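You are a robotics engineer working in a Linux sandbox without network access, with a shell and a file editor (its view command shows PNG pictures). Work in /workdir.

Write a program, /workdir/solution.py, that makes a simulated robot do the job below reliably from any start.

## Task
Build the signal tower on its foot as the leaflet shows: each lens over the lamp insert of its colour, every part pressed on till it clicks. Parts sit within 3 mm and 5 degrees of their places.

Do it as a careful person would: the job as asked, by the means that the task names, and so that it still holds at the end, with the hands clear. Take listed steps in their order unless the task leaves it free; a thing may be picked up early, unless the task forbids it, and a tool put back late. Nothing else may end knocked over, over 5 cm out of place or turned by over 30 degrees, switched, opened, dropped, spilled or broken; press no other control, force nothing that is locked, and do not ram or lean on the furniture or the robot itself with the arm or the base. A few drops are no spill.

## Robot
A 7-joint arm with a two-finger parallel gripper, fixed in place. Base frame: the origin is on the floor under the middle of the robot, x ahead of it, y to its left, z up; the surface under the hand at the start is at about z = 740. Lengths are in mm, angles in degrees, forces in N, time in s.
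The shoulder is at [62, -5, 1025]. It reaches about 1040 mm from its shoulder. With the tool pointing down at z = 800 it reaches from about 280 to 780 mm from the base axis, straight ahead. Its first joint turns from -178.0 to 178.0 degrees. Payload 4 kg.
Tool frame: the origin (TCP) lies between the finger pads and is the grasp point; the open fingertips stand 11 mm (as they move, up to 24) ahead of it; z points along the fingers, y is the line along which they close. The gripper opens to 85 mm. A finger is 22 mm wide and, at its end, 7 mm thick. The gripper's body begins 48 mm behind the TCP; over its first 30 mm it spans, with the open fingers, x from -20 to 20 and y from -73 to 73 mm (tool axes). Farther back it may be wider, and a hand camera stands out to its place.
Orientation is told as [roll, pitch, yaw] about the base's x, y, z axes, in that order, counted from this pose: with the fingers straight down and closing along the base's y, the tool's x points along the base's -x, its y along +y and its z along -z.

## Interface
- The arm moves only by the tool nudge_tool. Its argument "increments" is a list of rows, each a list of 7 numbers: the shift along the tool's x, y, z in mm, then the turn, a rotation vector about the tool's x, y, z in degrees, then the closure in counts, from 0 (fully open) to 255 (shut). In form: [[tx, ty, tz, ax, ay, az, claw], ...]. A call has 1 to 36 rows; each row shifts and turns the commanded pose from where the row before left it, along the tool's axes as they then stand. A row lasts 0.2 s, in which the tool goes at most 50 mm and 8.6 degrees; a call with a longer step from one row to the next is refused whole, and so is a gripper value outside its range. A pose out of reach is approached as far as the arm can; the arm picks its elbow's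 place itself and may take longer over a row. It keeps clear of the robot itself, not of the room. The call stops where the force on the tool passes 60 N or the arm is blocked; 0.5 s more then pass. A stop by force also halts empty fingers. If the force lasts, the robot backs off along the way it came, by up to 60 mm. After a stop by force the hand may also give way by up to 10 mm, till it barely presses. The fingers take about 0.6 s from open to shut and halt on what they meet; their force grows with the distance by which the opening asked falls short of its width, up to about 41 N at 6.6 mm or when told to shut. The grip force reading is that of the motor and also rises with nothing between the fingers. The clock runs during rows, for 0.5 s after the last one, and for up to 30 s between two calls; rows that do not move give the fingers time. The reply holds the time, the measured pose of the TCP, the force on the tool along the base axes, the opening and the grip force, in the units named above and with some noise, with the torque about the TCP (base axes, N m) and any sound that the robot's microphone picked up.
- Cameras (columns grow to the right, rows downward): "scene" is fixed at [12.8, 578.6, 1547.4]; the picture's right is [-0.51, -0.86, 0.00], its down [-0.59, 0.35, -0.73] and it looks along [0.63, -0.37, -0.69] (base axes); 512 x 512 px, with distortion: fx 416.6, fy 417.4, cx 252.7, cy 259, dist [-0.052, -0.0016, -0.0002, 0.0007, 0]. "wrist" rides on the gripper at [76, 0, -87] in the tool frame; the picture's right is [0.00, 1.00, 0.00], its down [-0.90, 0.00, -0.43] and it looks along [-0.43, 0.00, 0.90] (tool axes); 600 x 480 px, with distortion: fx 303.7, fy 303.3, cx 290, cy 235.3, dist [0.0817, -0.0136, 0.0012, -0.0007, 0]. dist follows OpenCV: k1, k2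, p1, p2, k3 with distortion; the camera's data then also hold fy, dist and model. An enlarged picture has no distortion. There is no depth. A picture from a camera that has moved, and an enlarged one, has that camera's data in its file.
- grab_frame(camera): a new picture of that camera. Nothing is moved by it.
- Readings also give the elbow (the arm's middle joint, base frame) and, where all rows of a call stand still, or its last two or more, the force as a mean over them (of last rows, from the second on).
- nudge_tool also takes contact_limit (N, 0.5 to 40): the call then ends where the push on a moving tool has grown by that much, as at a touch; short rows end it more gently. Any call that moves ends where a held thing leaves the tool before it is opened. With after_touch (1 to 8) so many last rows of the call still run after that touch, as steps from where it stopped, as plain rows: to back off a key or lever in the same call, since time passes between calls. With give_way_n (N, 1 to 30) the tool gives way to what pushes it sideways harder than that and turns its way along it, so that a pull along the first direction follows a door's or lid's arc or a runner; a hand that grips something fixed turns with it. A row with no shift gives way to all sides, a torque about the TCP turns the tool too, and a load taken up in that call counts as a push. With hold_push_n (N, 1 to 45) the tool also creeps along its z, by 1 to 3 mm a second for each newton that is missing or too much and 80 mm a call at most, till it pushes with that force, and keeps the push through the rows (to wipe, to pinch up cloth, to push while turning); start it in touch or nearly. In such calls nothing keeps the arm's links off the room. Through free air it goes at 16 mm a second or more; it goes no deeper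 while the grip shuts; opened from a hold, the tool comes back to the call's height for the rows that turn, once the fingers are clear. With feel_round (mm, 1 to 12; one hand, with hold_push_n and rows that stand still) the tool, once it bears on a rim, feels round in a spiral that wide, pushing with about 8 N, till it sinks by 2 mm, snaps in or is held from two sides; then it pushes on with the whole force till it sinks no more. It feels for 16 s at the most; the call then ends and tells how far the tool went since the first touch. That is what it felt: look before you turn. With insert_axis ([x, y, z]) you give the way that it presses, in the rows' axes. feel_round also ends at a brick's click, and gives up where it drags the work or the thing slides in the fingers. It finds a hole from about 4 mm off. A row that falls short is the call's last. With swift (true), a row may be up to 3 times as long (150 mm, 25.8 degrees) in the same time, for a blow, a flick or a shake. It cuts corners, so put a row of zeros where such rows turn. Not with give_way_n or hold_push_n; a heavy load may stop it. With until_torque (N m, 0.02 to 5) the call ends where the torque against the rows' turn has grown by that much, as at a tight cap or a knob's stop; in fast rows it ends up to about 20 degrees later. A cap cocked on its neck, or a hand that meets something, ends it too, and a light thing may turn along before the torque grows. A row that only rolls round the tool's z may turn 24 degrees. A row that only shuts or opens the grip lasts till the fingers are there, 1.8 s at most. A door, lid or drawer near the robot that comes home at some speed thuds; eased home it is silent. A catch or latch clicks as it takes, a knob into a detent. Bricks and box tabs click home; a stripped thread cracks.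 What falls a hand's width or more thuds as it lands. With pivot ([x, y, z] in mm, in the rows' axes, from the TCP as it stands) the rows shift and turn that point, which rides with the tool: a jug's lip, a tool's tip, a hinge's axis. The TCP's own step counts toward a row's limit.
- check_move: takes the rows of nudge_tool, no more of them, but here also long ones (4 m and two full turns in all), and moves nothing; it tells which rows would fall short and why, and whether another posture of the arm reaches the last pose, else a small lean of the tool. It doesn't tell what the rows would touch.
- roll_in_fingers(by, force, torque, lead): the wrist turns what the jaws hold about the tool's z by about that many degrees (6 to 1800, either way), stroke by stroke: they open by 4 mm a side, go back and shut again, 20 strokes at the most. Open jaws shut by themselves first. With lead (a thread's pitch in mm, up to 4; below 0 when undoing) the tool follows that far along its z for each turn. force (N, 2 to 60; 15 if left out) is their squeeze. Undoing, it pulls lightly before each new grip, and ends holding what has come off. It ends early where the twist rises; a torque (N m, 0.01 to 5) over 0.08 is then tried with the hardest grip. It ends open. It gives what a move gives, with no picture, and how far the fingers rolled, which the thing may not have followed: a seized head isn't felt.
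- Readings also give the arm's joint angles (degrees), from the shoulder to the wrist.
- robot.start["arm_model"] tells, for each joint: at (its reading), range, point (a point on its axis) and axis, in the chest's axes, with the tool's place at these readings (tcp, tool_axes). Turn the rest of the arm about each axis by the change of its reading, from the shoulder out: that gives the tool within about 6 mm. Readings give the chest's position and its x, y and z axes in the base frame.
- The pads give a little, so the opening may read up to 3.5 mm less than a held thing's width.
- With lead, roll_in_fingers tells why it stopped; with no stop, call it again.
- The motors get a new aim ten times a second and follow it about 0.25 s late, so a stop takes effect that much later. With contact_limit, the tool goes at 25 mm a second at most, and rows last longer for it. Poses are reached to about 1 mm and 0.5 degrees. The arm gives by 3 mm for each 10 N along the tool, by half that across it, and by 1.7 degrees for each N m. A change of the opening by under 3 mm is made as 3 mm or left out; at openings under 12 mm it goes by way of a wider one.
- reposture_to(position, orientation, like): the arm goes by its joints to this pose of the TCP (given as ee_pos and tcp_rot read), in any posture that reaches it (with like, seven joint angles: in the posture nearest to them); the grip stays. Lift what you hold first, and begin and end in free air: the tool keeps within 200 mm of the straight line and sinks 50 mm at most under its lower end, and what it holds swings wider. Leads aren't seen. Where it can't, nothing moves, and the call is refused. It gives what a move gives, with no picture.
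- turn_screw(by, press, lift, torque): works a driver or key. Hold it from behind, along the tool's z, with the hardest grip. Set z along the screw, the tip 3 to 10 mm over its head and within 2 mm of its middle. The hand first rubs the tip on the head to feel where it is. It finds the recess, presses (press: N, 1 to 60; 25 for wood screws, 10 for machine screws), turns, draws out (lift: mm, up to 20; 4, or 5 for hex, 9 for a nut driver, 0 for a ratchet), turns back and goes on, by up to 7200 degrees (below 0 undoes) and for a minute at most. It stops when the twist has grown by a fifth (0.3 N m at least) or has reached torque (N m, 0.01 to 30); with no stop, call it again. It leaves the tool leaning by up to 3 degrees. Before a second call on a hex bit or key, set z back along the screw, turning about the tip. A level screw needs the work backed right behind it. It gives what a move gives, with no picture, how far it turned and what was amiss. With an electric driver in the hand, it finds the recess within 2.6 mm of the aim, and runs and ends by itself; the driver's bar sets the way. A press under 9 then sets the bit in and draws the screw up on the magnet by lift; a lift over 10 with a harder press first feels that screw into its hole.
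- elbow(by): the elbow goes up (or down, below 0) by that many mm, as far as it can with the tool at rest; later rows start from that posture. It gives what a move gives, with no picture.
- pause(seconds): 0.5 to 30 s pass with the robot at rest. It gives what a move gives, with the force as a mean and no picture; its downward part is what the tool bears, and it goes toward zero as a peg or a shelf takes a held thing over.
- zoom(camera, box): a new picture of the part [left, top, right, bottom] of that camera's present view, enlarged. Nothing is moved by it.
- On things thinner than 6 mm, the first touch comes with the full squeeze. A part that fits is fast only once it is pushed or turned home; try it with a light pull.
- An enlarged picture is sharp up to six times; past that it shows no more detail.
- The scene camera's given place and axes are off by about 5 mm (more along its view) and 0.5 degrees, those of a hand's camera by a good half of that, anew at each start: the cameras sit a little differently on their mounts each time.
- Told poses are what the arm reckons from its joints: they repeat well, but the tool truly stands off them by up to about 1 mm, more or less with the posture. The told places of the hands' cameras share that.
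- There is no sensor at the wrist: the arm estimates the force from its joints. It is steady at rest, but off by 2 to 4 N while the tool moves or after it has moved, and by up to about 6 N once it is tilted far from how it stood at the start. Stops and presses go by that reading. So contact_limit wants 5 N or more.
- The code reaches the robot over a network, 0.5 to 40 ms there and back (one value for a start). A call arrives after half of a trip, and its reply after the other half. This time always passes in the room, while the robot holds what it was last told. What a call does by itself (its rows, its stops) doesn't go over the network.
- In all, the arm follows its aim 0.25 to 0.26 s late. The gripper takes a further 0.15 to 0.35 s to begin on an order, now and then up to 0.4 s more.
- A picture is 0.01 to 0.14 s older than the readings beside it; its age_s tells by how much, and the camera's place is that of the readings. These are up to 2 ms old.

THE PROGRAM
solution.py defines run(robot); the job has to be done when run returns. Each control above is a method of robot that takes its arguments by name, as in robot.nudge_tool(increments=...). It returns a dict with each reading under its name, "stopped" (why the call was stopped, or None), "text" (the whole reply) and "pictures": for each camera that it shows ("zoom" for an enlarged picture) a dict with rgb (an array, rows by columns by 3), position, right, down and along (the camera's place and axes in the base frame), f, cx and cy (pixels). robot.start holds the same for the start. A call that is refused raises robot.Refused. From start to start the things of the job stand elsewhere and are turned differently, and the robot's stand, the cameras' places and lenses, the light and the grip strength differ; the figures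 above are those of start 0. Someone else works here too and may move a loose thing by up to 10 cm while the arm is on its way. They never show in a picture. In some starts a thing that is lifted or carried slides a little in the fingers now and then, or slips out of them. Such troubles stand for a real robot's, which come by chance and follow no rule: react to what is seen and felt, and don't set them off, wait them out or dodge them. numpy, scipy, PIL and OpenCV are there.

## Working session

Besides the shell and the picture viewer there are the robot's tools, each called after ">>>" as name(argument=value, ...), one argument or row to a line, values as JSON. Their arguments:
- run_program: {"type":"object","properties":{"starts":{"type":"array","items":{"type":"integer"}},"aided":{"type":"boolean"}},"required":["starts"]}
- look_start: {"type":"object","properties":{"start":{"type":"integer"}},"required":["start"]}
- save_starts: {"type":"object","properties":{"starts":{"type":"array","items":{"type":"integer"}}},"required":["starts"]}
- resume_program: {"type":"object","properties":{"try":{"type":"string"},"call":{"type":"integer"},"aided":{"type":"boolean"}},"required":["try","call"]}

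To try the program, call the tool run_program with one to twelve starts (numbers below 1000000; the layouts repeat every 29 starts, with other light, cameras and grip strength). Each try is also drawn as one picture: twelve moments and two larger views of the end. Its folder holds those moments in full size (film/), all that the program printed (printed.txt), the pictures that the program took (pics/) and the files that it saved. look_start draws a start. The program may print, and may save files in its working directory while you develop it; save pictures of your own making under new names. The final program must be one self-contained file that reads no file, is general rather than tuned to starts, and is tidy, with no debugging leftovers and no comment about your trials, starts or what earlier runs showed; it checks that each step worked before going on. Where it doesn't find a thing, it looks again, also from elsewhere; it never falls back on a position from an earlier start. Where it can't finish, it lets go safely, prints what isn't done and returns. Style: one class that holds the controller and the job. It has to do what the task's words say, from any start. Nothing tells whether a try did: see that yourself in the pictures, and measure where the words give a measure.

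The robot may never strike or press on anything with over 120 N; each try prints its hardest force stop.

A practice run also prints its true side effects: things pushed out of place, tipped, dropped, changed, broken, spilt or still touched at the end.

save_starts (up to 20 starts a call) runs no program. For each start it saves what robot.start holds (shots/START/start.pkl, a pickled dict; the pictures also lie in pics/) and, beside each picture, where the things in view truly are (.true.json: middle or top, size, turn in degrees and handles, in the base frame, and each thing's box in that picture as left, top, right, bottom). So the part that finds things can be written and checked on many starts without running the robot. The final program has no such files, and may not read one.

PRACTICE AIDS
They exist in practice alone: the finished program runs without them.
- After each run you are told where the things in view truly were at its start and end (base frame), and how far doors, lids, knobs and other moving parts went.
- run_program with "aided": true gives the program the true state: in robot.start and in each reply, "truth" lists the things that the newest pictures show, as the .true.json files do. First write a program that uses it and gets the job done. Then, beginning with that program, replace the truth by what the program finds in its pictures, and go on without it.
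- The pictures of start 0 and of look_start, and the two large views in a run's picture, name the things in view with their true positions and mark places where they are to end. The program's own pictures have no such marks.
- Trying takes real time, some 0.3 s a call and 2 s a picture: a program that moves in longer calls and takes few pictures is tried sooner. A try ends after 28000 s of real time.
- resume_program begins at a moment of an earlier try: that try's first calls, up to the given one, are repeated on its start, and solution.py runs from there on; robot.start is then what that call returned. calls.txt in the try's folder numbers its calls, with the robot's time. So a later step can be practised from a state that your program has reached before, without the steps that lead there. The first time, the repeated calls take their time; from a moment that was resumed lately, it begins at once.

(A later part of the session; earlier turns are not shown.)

>>> resume_program(
  try="042_start139",
  call=242,
  aided=true,
)

```text
start 139: the program ran to its end; ended at 444 s after 45 calls; force stops 0; side effects: none; picture: runs/043_start139/film.png
truly, at the start (base frame, mm): blue lamp insert middle [614.0, 204.0, 750.0], turned 59.0 degrees; blue tower lens middle [719.0, 633.0, 765.0], turned 178.0 degrees; green lamp insert middle [736.0, -95.0, 750.0], turned -74.0 degrees; green tower lens middle [730.0, 423.0, 765.0], turned 110.0 degrees; orange lamp insert middle [534.0, 181.0, 750.0], turned 126.0 degrees; orange tower lens middle [532.0, 487.0, 765.0], turned 87.0 degrees; red lamp insert middle [599.0, 164.0, 750.0], turned 87.0 degrees; red tower lens middle [622.0, 354.0, 765.0], turned -168.0 degrees; black tower buzzer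 middle [752.0, 6.0, 758.0], turned 64.0 degrees; grey tower cap middle [804.0, 314.0, 749.0], turned -24.0 degrees; insert holder middle [660.0, 10.0, 748.0], turned -90.0 degrees
truly, at the end (base frame, mm): blue tower lens middle [690.0, 250.0, 811.0], turned 87.0 degrees; green tower lens middle [690.0, 250.0, 854.0], turned 94.0 degrees; orange tower lens middle [690.0, 250.0, 898.0], turned 59.0 degrees; red lamp insert middle [690.0, 250.0, 930.0], turned 163.0 degrees; red tower lens middle [622.0, 354.0, 765.0], turned -168.0 degrees; black tower buzzer middle [752.0, 6.0, 758.0], turned 64.0 degrees; grey tower cap middle [804.0, 314.0, 749.0], turned -24.0 degrees; insert holder middle [660.0, 10.0, 748.0], turned -90.0 degrees
Stopped: dev stop. Not mounted: red lens, black buzzer, grey cap.
time 444.2 calls 284 cpu 6
```

```bash
cd /workdir && cat runs/043_start139/log.txt | cut -c1-150 | grep -v "inspect\|measure" | head -40
```

```text
[242 0] advance ===== red insert
[242 0]  plan_grip -> red insert pos [596.7 139.5 766.5] tilt 53 q [-11.  55.   0.  88. 120. -66. -41.] cost 150 open 36 lean -40.0 base [12.5  0.  41
[242 0]  pick red insert
[244 379]     .nudge 1 at [ 694.9  250.1 1033. ] err [-0.1 -0.1  0.4] F [0.71, 1.28, 0.28] w 35.6  
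[245 383]     .repost [  5.  52.  -1.  61.  61.  11. -21.] dq 2.0 err [ 0.3 -0.2 -0.1]  
[246 388]     .repost [-11.  55.   0.  88. 120. -66. -41.] dq 2.0 err [ 0.1 -0.5  0.3]  
[247 388]   scan -> unknown:  
[253 394]     .nudge 1 at [598.  138.9 766. ] err [ 0.4 -0.7 -0.3] F [1.58, -0.66, 1.65] w 20.0  
[255 396]  pick -> True cpu1.6
[255 396]  put 
[256 399]     REFUSED reposture_to [ 16.  39.   3.  74.  86. -12.  12.] it found no way there; nothing moved
[257 402]     .repost [  4.  37.   4.  76. 106. -48. -27.] dq 1.0 err [-0.   0.5  0.3]  
[258 405]     .repost [ 16.  39.   3.  74.  86. -12.  12.] dq 0.0 err [ 0.4  0.5 -0.1]  
[258 405]     REFUSED reposture_to [39. 42.  0. 72. 44. 59. 90.] it found no way there; nothing moved
[258 405]     REFUSED reposture_to [27. 40.  1. 73. 65. 23. 51.] it found no way there; nothing moved
[259 407]     .repost [21. 40.  2. 74. 76.  5. 31.] dq 1.0 err [-0.1  0.4 -0. ]  
[260 408]     .repost [27. 40.  1. 73. 65. 23. 51.] dq 2.0 err [0.8 0.2 0.3]  
[261 411]     .repost [39. 42.  0. 72. 44. 59. 90.] dq 0.0 err [-0.  -0.4  0.4]  
[261 411]   lower [688.7 248.  912.8] tower True tilt 40 q [38. 42. -0. 72. 44. 59. 90.]
[265 415]      .nudge 2 at [675.4 256.3 974.7] err [-0.2 -0.2  0.7] F [1.6, 2.5, 0.32] w 19.6  
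[265 415]    tower_offset -> sc 0.85/0.48 [ 1.3 -0.4 -0. ] 
[269 418]   lower -> True [1.  0.2 2.1] cpu2.1
[270 419]     .nudge 1 at [676.8 256.4 956.8] err [0.1 0.3 0.2] F [1.36, 1.2, 1.47] w 30.0  
[271 420]  press red insert
[273 426]     .repost [20. 50.  0. 31. -3. 90. 20.] dq 1.0 err [ 0.3 -0.1  0.7]  
[276 428]     .nudge 1 at [ 694.   252.5 1003. ] err [ 0.1  0.2 -0.2] F [-0.17, 1.79, 2.33] w 0.0  
[277 430]   push 27 0 give [0.09, 0.04, 0.87] F0 [ 1.4 -0.9  1.4] tilt 10
[278 432]      .nudge 6 at [693.4 252.1 973.8] err [0.1 0.1 1.6] F [2.4, -0.9, 4.0] w 0.0  
[279 434]      .nudge 9 at [693.  252.2 972.8] err [ 1.4  1.  16.1] F [0.51, 1.11, 20.24] w 0.0 HEARD snap 
[280 436]      .nudge 6 at [693.1 252.1 972.7] err [0.8 0.2 6.8] F [-0.53, 0.54, 27.37] w 0.0  
[281 438]      .nudge 9 at [694.6 252.1 977.5] err [ -1.6  -1.5 -24.7] F [0.61, 1.27, 0.17] w 0.0  
[282 439]  press -> True sc 0.80/0.94 [ 0.4 -0.5  2. ] tilt 0.4 
[283 441]   .nudge 1 at [ 694.4  252.1 1017.8] err [-0.2  0.   0.3] F [0.25, 0.35, -0.03] w 84.8  
[284 444]   .repost [16.  4.  0. 94.  0. 73. -2.] dq 3.0 err [ 0.2 -0.2  0.6]  
```

```bash
cd /workdir && wc -l main.py && awk 'length>120' main.py && cat mk.sh && sed -n 1,330p main.py
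```

```text
1430 main.py
#!/bin/bash
# mk.sh [stop] [state.pkl]
cd /workdir
cat main.py dev.py hook.py > solution.py
echo "STOP=${1:-0}" >> solution.py
if [ -n "$2" ]; then echo "STATE='$(base64 -w0 $2)'" >> solution.py; else echo "STATE=None" >> solution.py; fi
python -m pyflakes main.py 2>/dev/null
python -c "import ast;ast.parse(open('solution.py').read())"
"""Builds the signal tower on its foot, in the order of the leaflet.

Every part is a solid of revolution, so its pose is a base point and an axis.
Poses come from fitting a part's outline to the edges in the wrist camera's
pictures: on the table, in the fingers and on the tower alike. A part is picked
with a grip that also allows setting it on upright, is set on without force,
and is then pressed home with the fingertips. Lengths are in mm.
"""
from contextlib import suppress
from functools import lru_cache
from itertools import product
from types import SimpleNamespace as Record

import cv2
import numpy as np
from scipy.ndimage import map_coordinates, maximum_filter
from scipy.spatial.transform import Rotation

# ---------------------------------------------------------------- the parts
ORDER = [(colour, kind) for colour in ("blue", "green", "orange", "red")
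         for kind in ("insert", "lens")] + [("black", "buzzer"), ("grey", "cap")]

# Materials. The coloured ones are also the channels of a view, followed by brightness.
MATERIALS = ["blue", "green", "orange", "red", "brass", "black", "grey", "nothing"]
BRASS, BLACK, GREY, NOTHING, TOP = range(4, 9)
HUES = [(-137, 35), (126, 35), (20, 11), (3, 11), (37, 9)]  # middle and half width, degrees

# Outlines as (height, radius, material up to the next point); "own" is the part's colour.
# A "top" face is told from the rest of its material by its shading.
SOCKET = [(-7, 27, "black"), (-7, 22.7, "black"), (-1, 22.7, "black"), (0, 22, "black top"),
          (0, 8.9, "black"), (-9.3, 7.6, "brass"), (-9.3, 0, None)]
OUTLINES = {
    "insert": [(0, 0, "grey"), (0, 6.2, "grey"), (1.8, 7.5, "grey"), (9.8, 7.5, "own"),
               (9.8, 9.9, "own"), (33.5, 9.9, "own"), (35, 8.6, "own top"), (35, 0, None)],
    "lens": [(0, 0, "own"), (0, 27.5, "own"), (39.6, 27.5, "black")]
            + [(s + 50, r, m) for s, r, m in SOCKET],
    "buzzer": [(0, 0, "own"), (0, 27, "own"), (30, 27, "own top"), (30, 22.7, "own"),
               (35.5, 22.7, "own"), (37, 21.6, "own top"), (37, 0, None)],
    "cap": [(0, 0, "own"), (0, 27, "own"), (14, 27, "own top"), (17.5, 17, "own top"), (19, 0, None)],
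    "foot": [(8, 38, "black"), (15, 38, "black"), (29, 27, "black")]
            + [(s + 53, r, m) for s, r, m in SOCKET],
}
# sink: how deep it enters the part below. band: the heights where the pads may hold it.
# bare: what must stay free of the fingers at its lower end. thumb: opening to press it with.
# hover: how far above its seat it is let go, so that it doesn't latch while it is held.
KINDS = {
    "insert": Record(height=35, radius=10, middle=22.5, sink=10, band=(11, 34), bare=12.5, thumb=0, hover=2.2),
    "lens": Record(height=50, radius=27, middle=25, sink=7, band=(3, 42), bare=5, thumb=24, hover=2.4),
    "buzzer": Record(height=37, radius=27, middle=17, sink=7, band=(3, 29), bare=4, thumb=0, hover=2.8),
    "cap": Record(height=19, radius=27, middle=8, sink=7, band=(1, 14), bare=2.5, thumb=0, hover=3.8),
    "foot": Record(height=53, radius=38, middle=25),
}
PLATE = np.array([55., 45., 8.])  # half length, half width and height of the foot's plate
HOLDER_HEIGHT = 16
LEAFLET = Record(width=420, height=270, lean=np.radians(23))
PRESS_FORCES = (27, 27, 30, 33, 36)  # N, push by push
TRIES = 45  # for all parts together

# ---------------------------------------------------------------- the robot
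UP = np.array([0., 0., 1.])
TOOL_DOWN = np.diag([-1., 1., -1.])
FLANGE = np.diag([-1., -1., 1.])
UPPER_ARM, FOREARM, HAND = 420.8, 314.4, 309.5
JOINT_AXES = np.array([[0, 0, 1], [0, 1, 0], [0, 0, -1], [0, 1, 0], [0, 0, -1], [0, 1, 0], [0, 0, -1.]])
JOINT_OFFSETS = (0, -11.8, 0, 13, 0, 0, 0)  # along each joint's axis
JOINT_LIMITS = np.array([170, 120, 170, 141, 170, 113, 170.])
JOINT_GIVE = np.array([1.06, 1.11, .71, .51, .15, .38, 0]) * 1e-6  # rad per N mm
TOOL_GIVE = .28  # mm per N
OPEN = 85.
# Poses for looking over the table: azimuth from the middle of the scene, radius, tilt.
VIEWPOINTS = [(0, 550, 40), (-28, 550, 40), (28, 550, 40), (14, 470, 16), (-14, 470, 16), (-42, 510, 28),
              (42, 510, 28), (14, 700, 42), (-14, 700, 42), (-62, 540, 36), (62, 540, 36)]


def unit(v):
    v = np.asarray(v, float)
    return v / np.linalg.norm(v, axis=-1, keepdims=True)


def turn(axis, degrees):
    return Rotation.from_rotvec(np.multiply.outer(np.radians(degrees), axis)).as_matrix()


def heading(degrees):
    return np.array([np.cos(np.radians(degrees)), np.sin(np.radians(degrees)), 0.])


def azimuth(v):
    return np.degrees(np.arctan2(v[1], v[0]))


def square_to(axis):
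    """Two unit vectors square to an axis; the first is level."""
    first = unit(np.cross(UP, axis)) if abs(axis[2]) < .99 else unit(np.cross([0, 1., 0], axis))
    return first, np.cross(axis, first)


def rolls(axis, local_axis):
    """The tool's rotations, in steps of 15 degrees, that lay one of its directions along an axis."""
    world, local = (np.column_stack([*square_to(a), a]) for a in (axis, local_axis))
    return turn(axis, np.arange(0, 360, 15)) @ world @ local.T


def angle_between(a, b):
    return np.degrees(np.arccos(np.clip(a @ b, -1, 1)))


def swing(a, b):
    """The shortest rotation that takes direction a to direction b."""
    normal = np.cross(a, b)
    if np.linalg.norm(normal) < 1e-6:
        return np.eye(3) if a @ b > 0 else turn(square_to(a)[0], 180)
    return turn(unit(normal), np.degrees(np.arctan2(np.linalg.norm(normal), a @ b)))


def tool_frame(tilt, towards):
    """The tool leaning from straight down towards an azimuth, with the camera on that side."""
    return turn(UP, towards + 180) @ turn([0, 1., 0], tilt) @ TOOL_DOWN


def segments_of(colour, kind):
    """An outline as rows of (height, radius, next height, next radius, material)."""
    points = OUTLINES[kind]
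    return np.array([[s, r, s2 + 1e-3, r2, MATERIALS.index(m.replace("own", colour).split()[0]) + TOP * ("top" in m)]
                     for (s, r, m), (s2, r2, _) in zip(points, points[1:])])


def cast_solid(eye, rays, segments, base, axis):
    """The distance and material at which each ray meets a solid of revolution."""
    offset = eye - base
    s0, ds = offset @ axis, (rays @ axis)[:, None]
    s1, r1, s2, r2, material = segments.T
    slope = (r2 - r1) / (s2 - s1)
    reach = r1 + slope * (s0 - s1)
    a = 1 - ds ** 2 - (slope * ds) ** 2
    b = (rays @ offset)[:, None] - s0 * ds - reach * slope * ds
    c = offset @ offset - s0 ** 2 - reach ** 2
    with np.errstate(all="ignore"):
        root = np.sqrt(b * b - a * c)
        t = np.stack([(-b - root) / a, (-b + root) / a])
        share = (s0 + t * ds - s1) / (s2 - s1)
        t = np.where((share >= 0) & (share <= 1) & (t > 0), t, np.inf).min(0)
    depth = t.min(1)
    return depth, np.where(np.isfinite(depth), material[t.argmin(1)], NOTHING).astype(int)


def cast_boxes(eye, rays, boxes):
    """The distance at which each ray meets the first of some axis-aligned boxes."""
    with np.errstate(all="ignore"):
        t = (boxes[None] - eye) / rays[:, None, None]
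    enter, leave = t.min(2).max(2), t.max(2).min(2)
    return np.where((enter < leave) & (enter > 0), enter, np.inf).min(1)


def fingertip(opening):
    """How far the fingertips stand ahead of the TCP."""
    return np.sqrt(57.15 ** 2 - (opening / 2 - 6) ** 2) - 33


def hand_boxes(opening):
    """The fingers and their links as boxes in the tool frame: (lower corner, upper corner)."""
    half, tip = opening / 2, fingertip(opening)
    side = [[(-11, half, tip - 37.5), (11, half + 7, tip)],
            [(-11, half + 7, tip - 37.5), (11, half + 13, tip - 6)],
            [(-14, half, tip - 47), (14, half + 22, tip - 27)],
            [(-19, min(half, 18), tip - 66), (19, min(half + 40, 73), tip - 44)]]
    other = [[(lo[0], -hi[1], lo[2]), (hi[0], -lo[1], hi[2])] for lo, hi in side]
    span = 63 + opening / 8.5
    return np.array(side + other + [[(-20, -span, -100), (20, span, min(tip - 62, -44))]])


@lru_cache(maxsize=None)
def hand_points(opening):
    """Points on the hand, its cameras and the wrist in the tool frame."""
    boxes = [(box, 8) for box in hand_boxes(opening)[[0, 1, 4, 5]]]
    boxes += [(box, 16) for box in hand_boxes(opening)[[2, 3, 6, 7, 8]]]
    boxes += [(box, 18) for box in np.array([[(-55, -20, -122), (-30, 20, -83)],
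                                             [(35, -15, -120), (101, 15, -82)],
                                             [(35, -48, -170), (79, 48, -136)]])]
    points = []
    for (low, high), step in boxes:
        grid = np.array(list(product(*(np.linspace(a, b, int(np.ceil((b - a) / step)) + 1)
                                       for a, b in zip(low, high)))))
        points.append(grid[((grid == low) | (grid == high)).any(1)])
    ring = np.array([heading(a) for a in range(0, 360, 30)])
    points += [ring * (40 if z > -140 else 48) + UP * z for z in range(-80, -330, -22)]
    return np.vstack(points)


def cone(base, axis, length, radius, top_radius=None):
    """A cylinder or cut cone, as the function that gives points' distances from it."""
    slope = 0 if top_radius is None else (top_radius - radius) / length

    def distance(points):
        offset = points - base
        s = offset @ axis
        rho = np.sqrt(np.maximum((offset ** 2).sum(-1) - s ** 2, 0))
        side = (rho - radius - slope * np.clip(s, 0, length)) / np.hypot(1, slope)
        end = np.maximum(-s, s - length)
        return np.hypot(np.maximum(side, 0), np.maximum(end, 0)) + np.minimum(np.maximum(side, end), 0)
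    return distance


def block(middle, yaw, half_length, half_width, top):
    """A block that stands on the table, as the function that gives points' distances from it."""
    along, across = heading(yaw), heading(yaw + 90)

    def distance(points):
        offset = points - middle
        gaps = np.stack([np.abs(offset @ along) - half_length, np.abs(offset @ across) - half_width,
                         points[..., 2] - top])
        return np.linalg.norm(np.maximum(gaps, 0), axis=0) + np.minimum(gaps.max(0), 0)
    return distance


class TowerBuilder:
    """The controller of the arm and the job."""

    def __init__(self, robot):
        self.robot = robot
        self.sounds, self.last_press = [], 0
        self.claw = 0
        self.held = self.aim = None
        self.read(robot.start)
        self.shoulder = np.array(robot.start["chest position"]) + [60, 0, 0]
        picture = robot.start["pictures"]["wrist"]
        self.mount = self.camera_of(picture)
        self.mount.eye = self.rotation.T @ (self.mount.eye - self.position)
        self.mount.axes = self.rotation.T @ self.mount.axes
        self.mount_shift, self.mount_turn = np.zeros(3), np.zeros(3)
        self.table = 740.
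        scene = self.camera_of(robot.start["pictures"]["scene"])
        self.middle = self.on_level(scene, scene.centre[None], self.table)[0]
        self.white = None
        self.parts = [self.new_part(colour, kind) for colour, kind in ORDER]
        self.foot = self.new_part("black", "foot")
        self.built = []
        self.plate_yaw = self.holder = self.leaflet = None
        self.paper = []
        self.top = self.middle[None, None, :2].astype(np.float32)
        self.area = None

    @staticmethod
    def new_part(colour, kind):
        return Record(name=f"{colour} {kind}", colour=MATERIALS.index(colour), kind=kind, base=None,
                      axis=None, taken=0, refuted=[], segments=segments_of(colour, kind), **vars(KINDS[kind]))

    # ------------------------------------------------------------ controller
    def read(self, reply):
        """Takes in the readings of a reply. True if the call ran to its end."""
        self.position = np.array(reply["ee_pos"], float)
        self.rotation = Rotation.from_euler("xyz", reply["tcp_rot"], degrees=True).as_matrix() @ TOOL_DOWN
        self.joints = np.array(reply["joint angles"], float)
        self.opening = round(np.clip(reply["grip_width"], 0, OPEN) * 2) / 2
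        self.force = np.array(reply.get("mean force", reply["force"]), float)
        self.sounds.append(str(reply.get("heard", "")))
        stopped = reply["stopped"]
        if (stopped or not self.aim or np.linalg.norm(self.aim[0] - self.position) > 1.5
                or np.abs(self.aim[1] - self.rotation).max() > .02):
            self.aim = (self.position, self.rotation)
        if self.held and ("left the tool" in (stopped or "") or self.opening < self.held.width - 8):
            self.held.part.base = None
            self.held = None
        return not stopped

    def move(self, position, rotation=None, speed=150, rest=1, **options):
        """Moves the TCP along a straight line. True if nothing stopped it."""
        start, frame = self.aim
        rotation = frame if rotation is None else rotation
        spin = Rotation.from_matrix(frame.T @ rotation).as_rotvec()
        count = int(np.ceil(max(np.linalg.norm(position - start) / (speed * .2),
                                np.degrees(np.linalg.norm(spin)) / 5, 1)))
        rows = []
        for _ in range(count):
            rows.append([*(frame.T @ (position - start) / count).tolist(),
                         *np.degrees(spin / count).tolist(), self.claw])
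            frame = frame @ Rotation.from_rotvec(spin / count).as_matrix()
        rows += [[0] * 6 + [self.claw]] * rest
        self.aim = (position, rotation)
        return all(self.read(self.robot.nudge_tool(increments=rows[i:i + 36], **options))
                   for i in range(0, len(rows), 36))

    def rise(self, height, speed=100):
        """Goes straight up; a part that drops on the way doesn't end the move."""
        goal = self.aim[0] + UP * height
        return self.move(goal, speed=speed) or self.move(goal, speed=speed)

    def grip(self, opening):
        claw = int(np.clip(round((OPEN - opening) * 3), 0, 255))
        if claw != self.claw:
            self.claw = claw
            self.read(self.robot.nudge_tool(increments=[[0] * 6 + [claw]]))

    def heard(self, sound, since):
        return any(sound in entry for entry in self.sounds[since:])

    # ------------------------------------------------------------ kinematics
    def chain(self, joints):
        """For rows of joint angles: every joint's place and axis, and the TCP's pose."""
        joints = np.atleast_2d(joints)
        frame, place = np.eye(3)[None], np.tile(self.shoulder, (len(joints), 1))
        places, axes = [], []
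        for i, length in enumerate((0, 0, UPPER_ARM, 0, FOREARM, 0, HAND)):
            frame = frame @ turn(JOINT_AXES[i], joints[:, i])
            places.append(place)
            axes.append(frame @ JOINT_AXES[i])
            place = place + length * frame[:, :, 2] + JOINT_OFFSETS[i] * axes[-1]
        return Record(places=np.stack(places, 1), axes=np.stack(axes, 1), tcp=place, tool=frame @ FLANGE)

    def postures(self, position, rotation):
        """Joint angles that reach a pose, for several places of the elbow, and how awkward each is."""
        wrist = position - HAND * rotation[:, 2] - self.shoulder
        cosine = (wrist @ wrist - UPPER_ARM ** 2 - FOREARM ** 2) / (2 * UPPER_ARM * FOREARM)
        if abs(cosine) > .985:
            return np.zeros((0, 7)), np.zeros(0)
        q3 = np.radians(np.arange(-60, 61, 15))
        q4 = np.full_like(q3, np.arccos(cosine))
        out, side = FOREARM * np.sin(q4) * np.cos(q3), -FOREARM * np.sin(q4) * np.sin(q3)
        level = np.sqrt(np.maximum(wrist[0] ** 2 + wrist[1] ** 2 - side ** 2, 0))
        q1 = np.arctan2(wrist[1], wrist[0]) - np.arctan2(side, level)
        q2 = np.arctan2(level, wrist[2]) - np.arctan2(out, UPPER_ARM + FOREARM * cosine)
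        arm = Rotation.from_euler("ZYZ", np.c_[q1, q2, -q3]).as_matrix() @ turn(JOINT_AXES[3], np.degrees(q4))
        m = arm.transpose(0, 2, 1) @ rotation @ FLANGE
        q = np.degrees(np.c_[q1, q2, q3, q4, -np.arctan2(m[:, 1, 2], m[:, 0, 2]),
                             np.arccos(np.clip(m[:, 2, 2], -1, 1)), -np.arctan2(m[:, 2, 1], -m[:, 2, 0])])
        q = q[level > 100]
        q = (np.vstack([q, q * [1, 1, 1, 1, 1, -1, 1] + [0, 0, 0, 0, 180, 0, 180]]) + 180) % 360 - 180
        q = q[(np.abs(q) < JOINT_LIMITS).all(1) & (q[:, 1] > -5)]
        awkward = (np.abs(q) @ [0, 0, .4, 0, .12, 0, .08] + 2 * np.maximum(np.abs(q) - JOINT_LIMITS + 15, 0).sum(1)
                   + 2.5 * np.maximum(25 - np.abs(q[:, 5]), 0) + 1.5 * np.maximum(38 - q[:, 3], 0))
```

```bash
cd /workdir && sed -n 330,700p main.py
```

```text
                   + 2.5 * np.maximum(25 - np.abs(q[:, 5]), 0) + 1.5 * np.maximum(38 - q[:, 3], 0))
        return q, awkward

    def posture(self, position, rotation, near, lift=0):
        """The best posture for a pose that can also be reached so much higher, and its cost."""
        q, cost = self.postures(position, rotation)
        if lift and len(q):
            raised, awkward = self.postures(position + UP * lift, rotation)
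            if not len(raised):
                return None, np.inf
            apart = np.abs(q[:, None] - raised).max(2)
            cost = np.where(apart.min(1) < 25, np.maximum(cost, awkward[apart.argmin(1)]), np.inf)
        if not np.isfinite(cost).any():
            return None, np.inf
        cost = cost + .12 * np.abs(q - near).max(1)
        return q[cost.argmin()], cost.min()

    def give(self):
        """How far the arm gives, in mm per N, under a force from straight below."""
        chain = self.chain(self.joints)
        jacobian = np.cross(chain.axes[0], chain.tcp[0] - chain.places[0])
        return jacobian.T @ (JOINT_GIVE * jacobian[:, 2]) + TOOL_GIVE * UP

    # ------------------------------------------------------------ obstacles and travel
    def loose(self):
        """The parts that lie somewhere, known or not."""
        return [p for p in self.parts[len(self.built):] if not (self.held and p is self.held.part)]

    def rim(self):
        """The middle of the face that takes the next part."""
        shells = [p for p in self.built if p.kind != "insert"]
        return self.foot.base + UP * (self.foot.height + sum(p.height - p.sink for p in shells))

    def summit(self):
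        """The middle of the tower's highest face."""
        last = self.built[-1] if self.built else None
        return self.rim() + UP * (last.height - last.sink if last and last.kind == "insert" else 0)

    def obstacles(self, without=None):
        """Distance functions of all that stands on the table."""
        things = [cone(p.base, p.axis, p.height, p.radius) for p in self.loose()
                  if p.base is not None and p is not without]
        if self.foot.base is not None:
            base = self.foot.base
            things += [cone(base, UP, 16, 38), cone(base + UP * 16, UP, 12, 38, 27),
                       cone(base, UP, self.rim()[2] - base[2] - 7, 27),
                       cone(base, UP, self.rim()[2] - base[2], 27 if len(self.built) == len(ORDER) else 22.5),
                       cone(base, UP, self.summit()[2] - base[2], 10)]
        if self.plate_yaw is not None:
            things += [block(self.foot.base, self.plate_yaw, PLATE[0], PLATE[1], self.table + PLATE[2]),
                       block(self.foot.base, self.plate_yaw, PLATE[0] + 23, 12, self.table + PLATE[2])]
        if self.holder:
            things.append(block(*self.holder, self.table + HOLDER_HEIGHT))
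        if self.leaflet:
            things.append(self.leaflet_distance)
        return things

    def leaflet_distance(self, points):
        middle, yaw, half_width = self.leaflet
        offset = points - middle
        behind = offset @ heading(yaw)
        return np.max([offset[..., 2] * np.sin(LEAFLET.lean) - behind * np.cos(LEAFLET.lean),
                       np.abs(offset @ heading(yaw + 90)) - half_width,
                       offset[..., 2] - LEAFLET.height], axis=0) - 6

    @staticmethod
    def clearance(points, obstacles):
        return min((distance(points).min() for distance in obstacles), default=np.inf)

    @staticmethod
    def hull_points(part, base, axis):
        """Points on the cylinder round a part."""
        u, v = square_to(axis)
        ring = np.array([heading(a)[:2] for a in range(0, 360, 30)]) @ [u, v] * part.radius
        return np.vstack([base + axis * s + ring for s in np.linspace(0, part.height, 4)])

    def arm_clearance(self, joints, obstacles):
        """The room that is left round the upper arm and the forearm."""
        places = self.chain(joints).places
        share = np.linspace(0, 1, 9)[:, None, None]
        points = np.concatenate([places[:, i] + share * (places[:, j] - places[:, i]) for i, j in ((0, 3), (3, 5))])
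        return min(self.clearance(points, obstacles), points[..., 2].min() - self.table) - 55

    def hop_is_free(self, start, goal, points, obstacles, margin):
        """Whether the straight way in joint angles keeps clear, by a margin that grows away from its ends."""
        steps = int(np.abs(goal - start).max() / 2.5) + 3
        joints = np.linspace(start, goal, steps)
        chain = self.chain(joints)
        if chain.tcp[:, 2].min() < chain.tcp[[0, -1], 2].min() - 30:
            return False
        swept = chain.tcp[:, None] + points @ chain.tool.transpose(0, 2, 1)
        room = np.min([distance(swept).min(1) for distance in obstacles] + [swept[..., 2].min(1) - self.table], 0)
        away = np.minimum(*(np.linalg.norm(swept - swept[end], axis=2).max(1) + 5 * room[end] for end in (0, -1)))
        return (room > np.clip(away / 6, 0, margin)).all() and self.arm_clearance(joints, obstacles) > 0

    def ways_up(self, position, rotation, joints):
        """Ways to get clear from a pose: straight up by some height, then back from the shoulder."""
        ways = []
        for height in (0, 40, 90, 150, 220, 300):
            if height:
                raised, _ = self.postures(position + UP * height, rotation)
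                apart = np.abs(raised - joints).max(1)
                if not len(raised) or apart.min() > 35:
                    break
                joints = raised[apart.argmin()]
            ways += [Record(height=height, joints=joints, back=joints - lean * np.eye(7)[1], cost=height + 16 * lean)
                     for lean in (0, 7, 14, 24) if not lean or joints[1] - lean > -5]
        return ways

    def travel(self, position, rotation, joints, opening=None):
        """Goes to a pose in a given posture, as high as needed; an empty hand is set to an opening."""
        points = hand_points(self.opening)
        if self.held:
            points = np.vstack([points, self.hull_points(self.held.part, self.held.base, self.held.axis)])
        elif opening is not None:
            points = np.vstack([points, hand_points(opening)])[::2]
        obstacles = self.obstacles()
        ends = [[way for way in self.ways_up(*end) if self.hop_is_free(way.joints, way.back, points, obstacles, 0)]
                for end in ((self.position, self.rotation, self.joints), (position, rotation, joints))]
        for up, down, margin in sorted(product(*ends, (45, 22)),
                                       key=lambda way: way[0].cost + way[1].cost - 10 * way[2]):
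            if self.hop_is_free(up.back, down.back, points, obstacles, margin):
                break
        else:
            return False
        if up.height and not self.move(self.aim[0] + UP * up.height):
            return False
        if opening is not None:
            self.grip(opening)
        for way in (up, down):
            chain = self.chain(way.back)
            if way.cost > way.height and not self.hop(chain.tcp[0], chain.tool[0], way.back):
                return False
        return (self.hop(position + UP * down.height, rotation, down.joints)
                and (not down.height or self.move(position, rotation)))

    def bulge(self, start, goal):
        """How far the straight way in joint angles takes the TCP off the straight line; sinking counts fourfold."""
        path = self.chain(np.linspace(start, goal, 25)).tcp
        off_line = np.linalg.norm(path[:, None] - np.linspace(path[0], path[-1], 80), axis=2).min(1)
        return max(off_line.max(), 4 * (path[[0, -1], 2].min() - path[:, 2].min()))

    def hop(self, position, rotation, joints):
        """Follows the straight way in joint angles to a pose.

        For a move that bulges far the arm would pick a way of its own, blind to the room.
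        So such a move is halved, as is one that is refused; a short one is made in rows.
        """
        if np.abs(joints - self.joints).max() < 12:
            return self.move(position, rotation)
        if self.bulge(self.joints, joints) < 130:
            angles = Rotation.from_matrix(rotation @ TOOL_DOWN).as_euler("xyz", degrees=True)
            with suppress(self.robot.Refused):
                reply = self.robot.reposture_to(position=position.tolist(), orientation=angles.tolist(),
                                                like=joints.tolist())
                self.aim = (position, rotation)
                return self.read(reply)
        halfway = (self.joints + joints) / 2
        chain = self.chain(halfway)
        if not self.hop(chain.tcp[0], chain.tool[0], halfway):
            return False
        if np.abs(joints - self.joints).max() > 1.5 * np.abs(joints - halfway).max():
            return self.bulge(halfway, joints) < 30 and self.move(position, rotation)
        return self.hop(position, rotation, joints)

    def visit(self, position, rotation):
        """Travels with the hand open to a pose in free air, in the best posture."""
        joints, _ = self.posture(position, rotation, self.joints)
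        points = position + hand_points(OPEN) @ rotation.T
        return (joints is not None and self.clearance(points, self.obstacles()) > 5
                and self.travel(position, rotation, joints, OPEN))

    # ------------------------------------------------------------ pictures
    @staticmethod
    def camera_of(picture):
        return Record(eye=np.array(picture["position"], float),
                      axes=np.column_stack([picture["right"], picture["down"], picture["along"]]),
                      focal=np.array([picture["f"], picture.get("fy", picture["f"])]),
                      centre=np.array([picture["cx"], picture["cy"]]),
                      dist=np.array(picture.get("dist", np.zeros(5)), float),
                      size=np.array(picture["rgb"].shape[1::-1]))

    @staticmethod
    def project(camera, points):
        local = (points - camera.eye) @ camera.axes
        xy = local[..., :2] / np.maximum(local[..., 2:], 1)
        if camera.dist.any():
            k1, k2, p1, p2, _ = camera.dist
            r2 = np.minimum((xy ** 2).sum(-1, keepdims=True), 3)
            xy = xy * (1 + k1 * r2 + k2 * r2 ** 2 + 2 * (xy @ [p2, p1])[..., None]) + r2 * [p2, p1]
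        return xy * camera.focal + camera.centre

    @staticmethod
    def rays(camera, pixels):
        xy = cv2.undistortPoints(((pixels - camera.centre) / camera.focal).reshape(-1, 1, 2),
                                 np.eye(3), camera.dist)[:, 0]
        return unit(np.c_[xy, np.ones(len(xy))]) @ camera.axes.T

    def on_level(self, camera, pixels, height):
        """Where the rays through some pixels meet a level plane."""
        rays = self.rays(camera, pixels)
        return camera.eye + rays * ((height - camera.eye[2]) / np.minimum(rays[:, 2], -.05))[:, None]

    def look(self, at=None, radius=0):
        """A view of the wrist camera: the whole picture, or the ball round a place enlarged."""
        if at is None:
            return self.view_of(self.robot.grab_frame(camera="wrist")["pictures"]["wrist"])
        local = self.rotation.T @ (at - self.position)
        pixels = self.project(self.mount, local + radius * np.vstack([np.eye(3), -np.eye(3)]))
        half = max(np.ptp(pixels, axis=0).max() / 2, 40) * np.array([1.25, 1])
        half = half * min(1, (self.mount.size / 2 / half).min())
        middle = np.clip(pixels.mean(0), half, self.mount.size - half)
        box = np.r_[middle - half, middle + half].tolist()
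        return self.view_of(self.robot.zoom(camera="wrist", box=box)["pictures"]["zoom"])

    def view_of(self, picture):
        """A picture's corrected camera, with a channel for each colour and one for brightness."""
        view = self.camera_of(picture)
        view.eye = view.eye + self.rotation @ self.mount_shift
        view.axes = Rotation.from_rotvec(self.rotation @ self.mount_turn).as_matrix() @ view.axes
        view.position, view.rotation, view.boxes = self.position, self.rotation, hand_boxes(self.opening)
        view.boxes[0, 0, 1] += 1.5
        view.boxes[4, 1, 1] -= 1.5
        view.boxes[8, 1, 2] = -55
        rgb = cv2.GaussianBlur(picture["rgb"].astype(np.float32), (0, 0), .7)
        if self.white is None:
            self.white = np.median(rgb[rgb.shape[0] // 4:rgb.shape[0] // 2].reshape(-1, 3), axis=0)
        red, green, blue = view.planes = np.ascontiguousarray((rgb / self.white).transpose(2, 0, 1), np.float32)
        view.value = np.maximum(np.maximum(red, green), blue)
        view.chroma = (red - (green + blue) / 2 + .866j * (green - blue)) / (view.value + .1)
        hue = np.angle(view.chroma, deg=True)
        strength = np.minimum(np.abs(view.chroma), .35)
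        view.channels = np.stack([strength * np.maximum(1 - ((hue - middle) / width) ** 4, 0)
                                  for middle, width in HUES] + [np.log(view.value + .1)])
        return view

    @staticmethod
    def hand_depth(view, rays):
        return cast_boxes(view.rotation.T @ (view.eye - view.position), rays @ view.rotation, view.boxes)

    # ------------------------------------------------------------ fitting outlines
    def edges(self, view, segments, base, axis, others):
        """The edges that a solid shows in a view, and the contrast to expect across each."""
        u, v = square_to(axis)
        offset = view.eye - base
        angles = np.linspace(0, 2 * np.pi, 48, endpoint=False)[:, None]
        points, tangents = [], []
        for s, r in np.unique(np.vstack([segments[:, :2], segments[:, 2:4]]).round(1), axis=0):
            if r > 0:
                points.append(base + s * axis + r * (np.cos(angles) * u + np.sin(angles) * v))
                tangents.append(np.cos(angles) * v - np.sin(angles) * u)
        for s1, r1, s2, r2, _ in segments[segments[:, 2] - segments[:, 0] > 3]:
            cosine = (r1 + (r2 - r1) / (s2 - s1) * (offset @ axis - s1)) / np.hypot(offset @ u, offset @ v)
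            count = int((s2 - s1) / r1 * 8) + 1
            share = (np.arange(count)[:, None] + .5) / count
            for sign in (-1, 1) if abs(cosine) < 1 else ():
                angle = np.arctan2(offset @ v, offset @ u) + sign * np.arccos(cosine)
                out = np.cos(angle) * u + np.sin(angle) * v
                line = (s2 - s1) * axis + (r2 - r1) * out
                points.append(base + s1 * axis + r1 * out + share * line)
                tangents.append(np.tile(unit(line), (count, 1)))
        points = np.vstack(points)
        distance = np.linalg.norm(points - view.eye, axis=1)
        normals = np.cross(unit(points - view.eye), np.vstack(tangents))
        length, normals = np.linalg.norm(normals, axis=1), unit(normals)
        rays = unit(np.vstack([points - .12 * normals, points + .12 * normals]) - view.eye)
        depth, material = (x.reshape(2, -1) for x in cast_solid(view.eye, rays, segments, base, axis))
        real = (depth.max(0) > distance - 1.5) & (material[0] != material[1])
        points, normals, distance, length = points[real], normals[real], distance[real], length[real]
        rays, depth, material = rays[np.tile(real, 2)], depth[:, real], material[:, real]
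        pixels = self.project(view, points)
        seen = ((pixels > 3) & (pixels < view.size - 4)).all(1)
        local = (points - view.position) @ view.rotation
        pad = view.boxes[0]
        mirrored = (np.abs(np.abs(local[:, 1]) - pad[0, 1]) < 4) & (np.abs(normals @ view.rotation[:, 1]) > .8)
        mirrored &= (np.abs(local[:, 0]) < 16) & (local[:, 2] < pad[1, 2] + 3)
        hits = [cast_solid(view.eye, rays, *other) for other in others]
        for other_depth, other_material in hits + [(self.hand_depth(view, rays), np.full(len(rays), BLACK))]:
            other_depth, other_material = other_depth.reshape(2, -1), other_material.reshape(2, -1)
            seen &= other_depth.min(0) > distance - 1.5
            material = np.where(other_depth < depth, other_material, material)
            depth = np.minimum(depth, other_depth)
        keep = seen & ~mirrored & (material[0] != material[1])
        a, b = material[:, keep] % TOP
        first = np.where(a == b, GREY, np.minimum(a, b))
        step = (self.project(view, points + normals) - pixels)[keep]
        return Record(points=points[keep], normals=normals[keep], pixels=pixels[keep], step=step,
                      length=length[keep] * np.where(a == b, .5, 1), scale=np.linalg.norm(step, axis=1),
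                      channel=np.minimum(first, BLACK), faint=first == GREY,
                      gain=np.where(a < b, 1, -1) / np.select([first < BLACK, first == BLACK], [.22, -.3], .1),
                      seen=length[seen].sum() / max(length.sum(), 1))

    @staticmethod
    def across(image, edges, pixels, gap, *layer):
        """A picture's values a gap to either side of edges that lie at pixels (edge, sample, 2)."""
        half = (edges.step * np.maximum(gap, 1 / edges.scale)[:, None])[:, None]
        return [map_coordinates(image, [*layer, p[..., 1], p[..., 0]], order=1, mode="nearest")
                for p in (pixels - half, pixels + half)]

    def contrast(self, view, edges, pixels, gap):
        """The contrast between materials across edges, as a share of the expected one."""
        layer = np.broadcast_to(edges.channel[:, None], pixels.shape[:2])
        a, b = self.across(view.channels, edges, pixels, np.maximum(gap, 1.4 / edges.scale), layer)
        contrast = (a - b) * edges.gain[:, None]
        return np.where(edges.faint[:, None], np.abs(contrast), contrast)

    def sharpness(self, view, edges, pixels, gap):
        """The step in colour across edges."""
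        return np.linalg.norm([np.subtract(*self.across(plane, edges, pixels, gap)) for plane in view.planes], axis=0)

    def vote(self, view, segments, base, axis, shifts, others):
        """The best place for a solid on a grid of two deviations along the first two shifts."""
        edges = self.edges(view, segments, base, axis, others)
        if len(edges.points) < 12:
            return 0, base
        grid = np.array(list(product(np.linspace(-2, 2, 13), repeat=2)))
        motion = np.stack([self.project(view, edges.points + shift) - edges.pixels for shift in shifts[:2]], 1)
        contrast = self.contrast(view, edges, edges.pixels[:, None] + grid @ motion, np.linalg.norm(shifts[0]) / 3)
        score = np.average(np.clip(contrast, -.5, 1), 0, edges.length) - .004 * (grid ** 2).sum(1)
        return score.max(), base + grid[score.argmax()] @ shifts[:2]

    def refine(self, view, segments, guess, base, axis, shifts, turns, others, windows):
        """Moves a solid onto the edges within ever narrower windows, held back towards a guess."""
        count, total = len(shifts), len(shifts) + len(turns)
        state = np.r_[np.linalg.lstsq(shifts.T, base - guess, rcond=None)[0], np.zeros(len(turns))]
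        samples, information = np.linspace(-1, 1, 17), np.eye(total)
        for window in windows:
            edges = self.edges(view, segments, base, axis, others)
            if len(edges.points) < 12:
                return Record(base=base, axis=axis, score=0, seen=0)
            reach = np.maximum(window, 2.2 / edges.scale)
            offsets = reach[:, None] * samples
            pixels = edges.pixels[:, None] + offsets[..., None] * edges.step[:, None]
            response = (self.sharpness(view, edges, pixels, reach / 8)
                        * np.clip(2 * self.contrast(view, edges, pixels, max(window / 3, .6)), 0, 1))
            strength = response.max(1)
            peak = np.maximum(response - .6 * strength[:, None], 0) ** 2 * (1.1 - samples ** 2)
            miss = (peak * offsets).sum(1) / (peak.sum(1) + 1e-12)
            pivot = edges.points.mean(0)
            jacobian = np.c_[edges.normals @ shifts.T, np.cross(edges.points - pivot, edges.normals) @ turns.T]
            trust = (np.minimum(strength / .08, 1) ** 2 * edges.length / reach ** 2
                     * np.where(edges.faint | (edges.channel == BRASS), 1.2, 3.6))
            change = np.zeros(total)
            for _ in range(4):
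                weight = trust / (1 + ((miss - jacobian @ change) * 3 / reach) ** 2)
                information = jacobian.T @ (weight[:, None] * jacobian) + np.eye(total)
                change = np.linalg.solve(information, jacobian.T @ (weight * miss) - state)
            state = state + change
            rotation = Rotation.from_rotvec(change[count:] @ turns).as_matrix()
            base, axis = pivot + rotation @ (base - pivot) + change[:count] @ shifts, rotation @ axis
        edges = self.edges(view, segments, base, axis, others)
        support = np.clip(self.contrast(view, edges, edges.pixels[:, None], .5), 0, 1)
        sharp = np.minimum(self.sharpness(view, edges, edges.pixels[:, None], .15) / .1, support)
        return Record(base=base, axis=axis, seen=edges.seen,
                      score=edges.length @ (support + sharp)[:, 0] / max(2 * edges.length.sum(), 44),
                      covariance=shifts.T @ np.linalg.inv(information)[:count, :count] @ shifts)

    def fit(self, view, segments, guesses, shifts, turns=lambda axis: [], others=()):
        """The pose that suits a view best.

        guesses are (base, axis) pairs; shifts, and turns(axis) in degrees, are
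        the ways in which the truth may differ from them, one deviation long.
        """
        shifts = np.array(shifts, float)
        wide = max(np.linalg.norm(shifts[0]) / 2, 2) * np.array([1, .7, .45])
        votes = sorted(((*self.vote(view, segments, base, axis, shifts, others), base, axis)
                        for base, axis in guesses), key=lambda vote: -vote[0])
        starts = [(guess, base, axis, wide) for score, base, guess, axis in votes[:4] if score >= votes[0][0] - .2]
        if len(guesses) <= 2:
            starts += [(guesses[0][0], *guesses[0], windows) for windows in (wide, [])]
        fits = [self.refine(view, segments, guess, base, axis, shifts, np.radians(turns(axis)).reshape(-1, 3),
```

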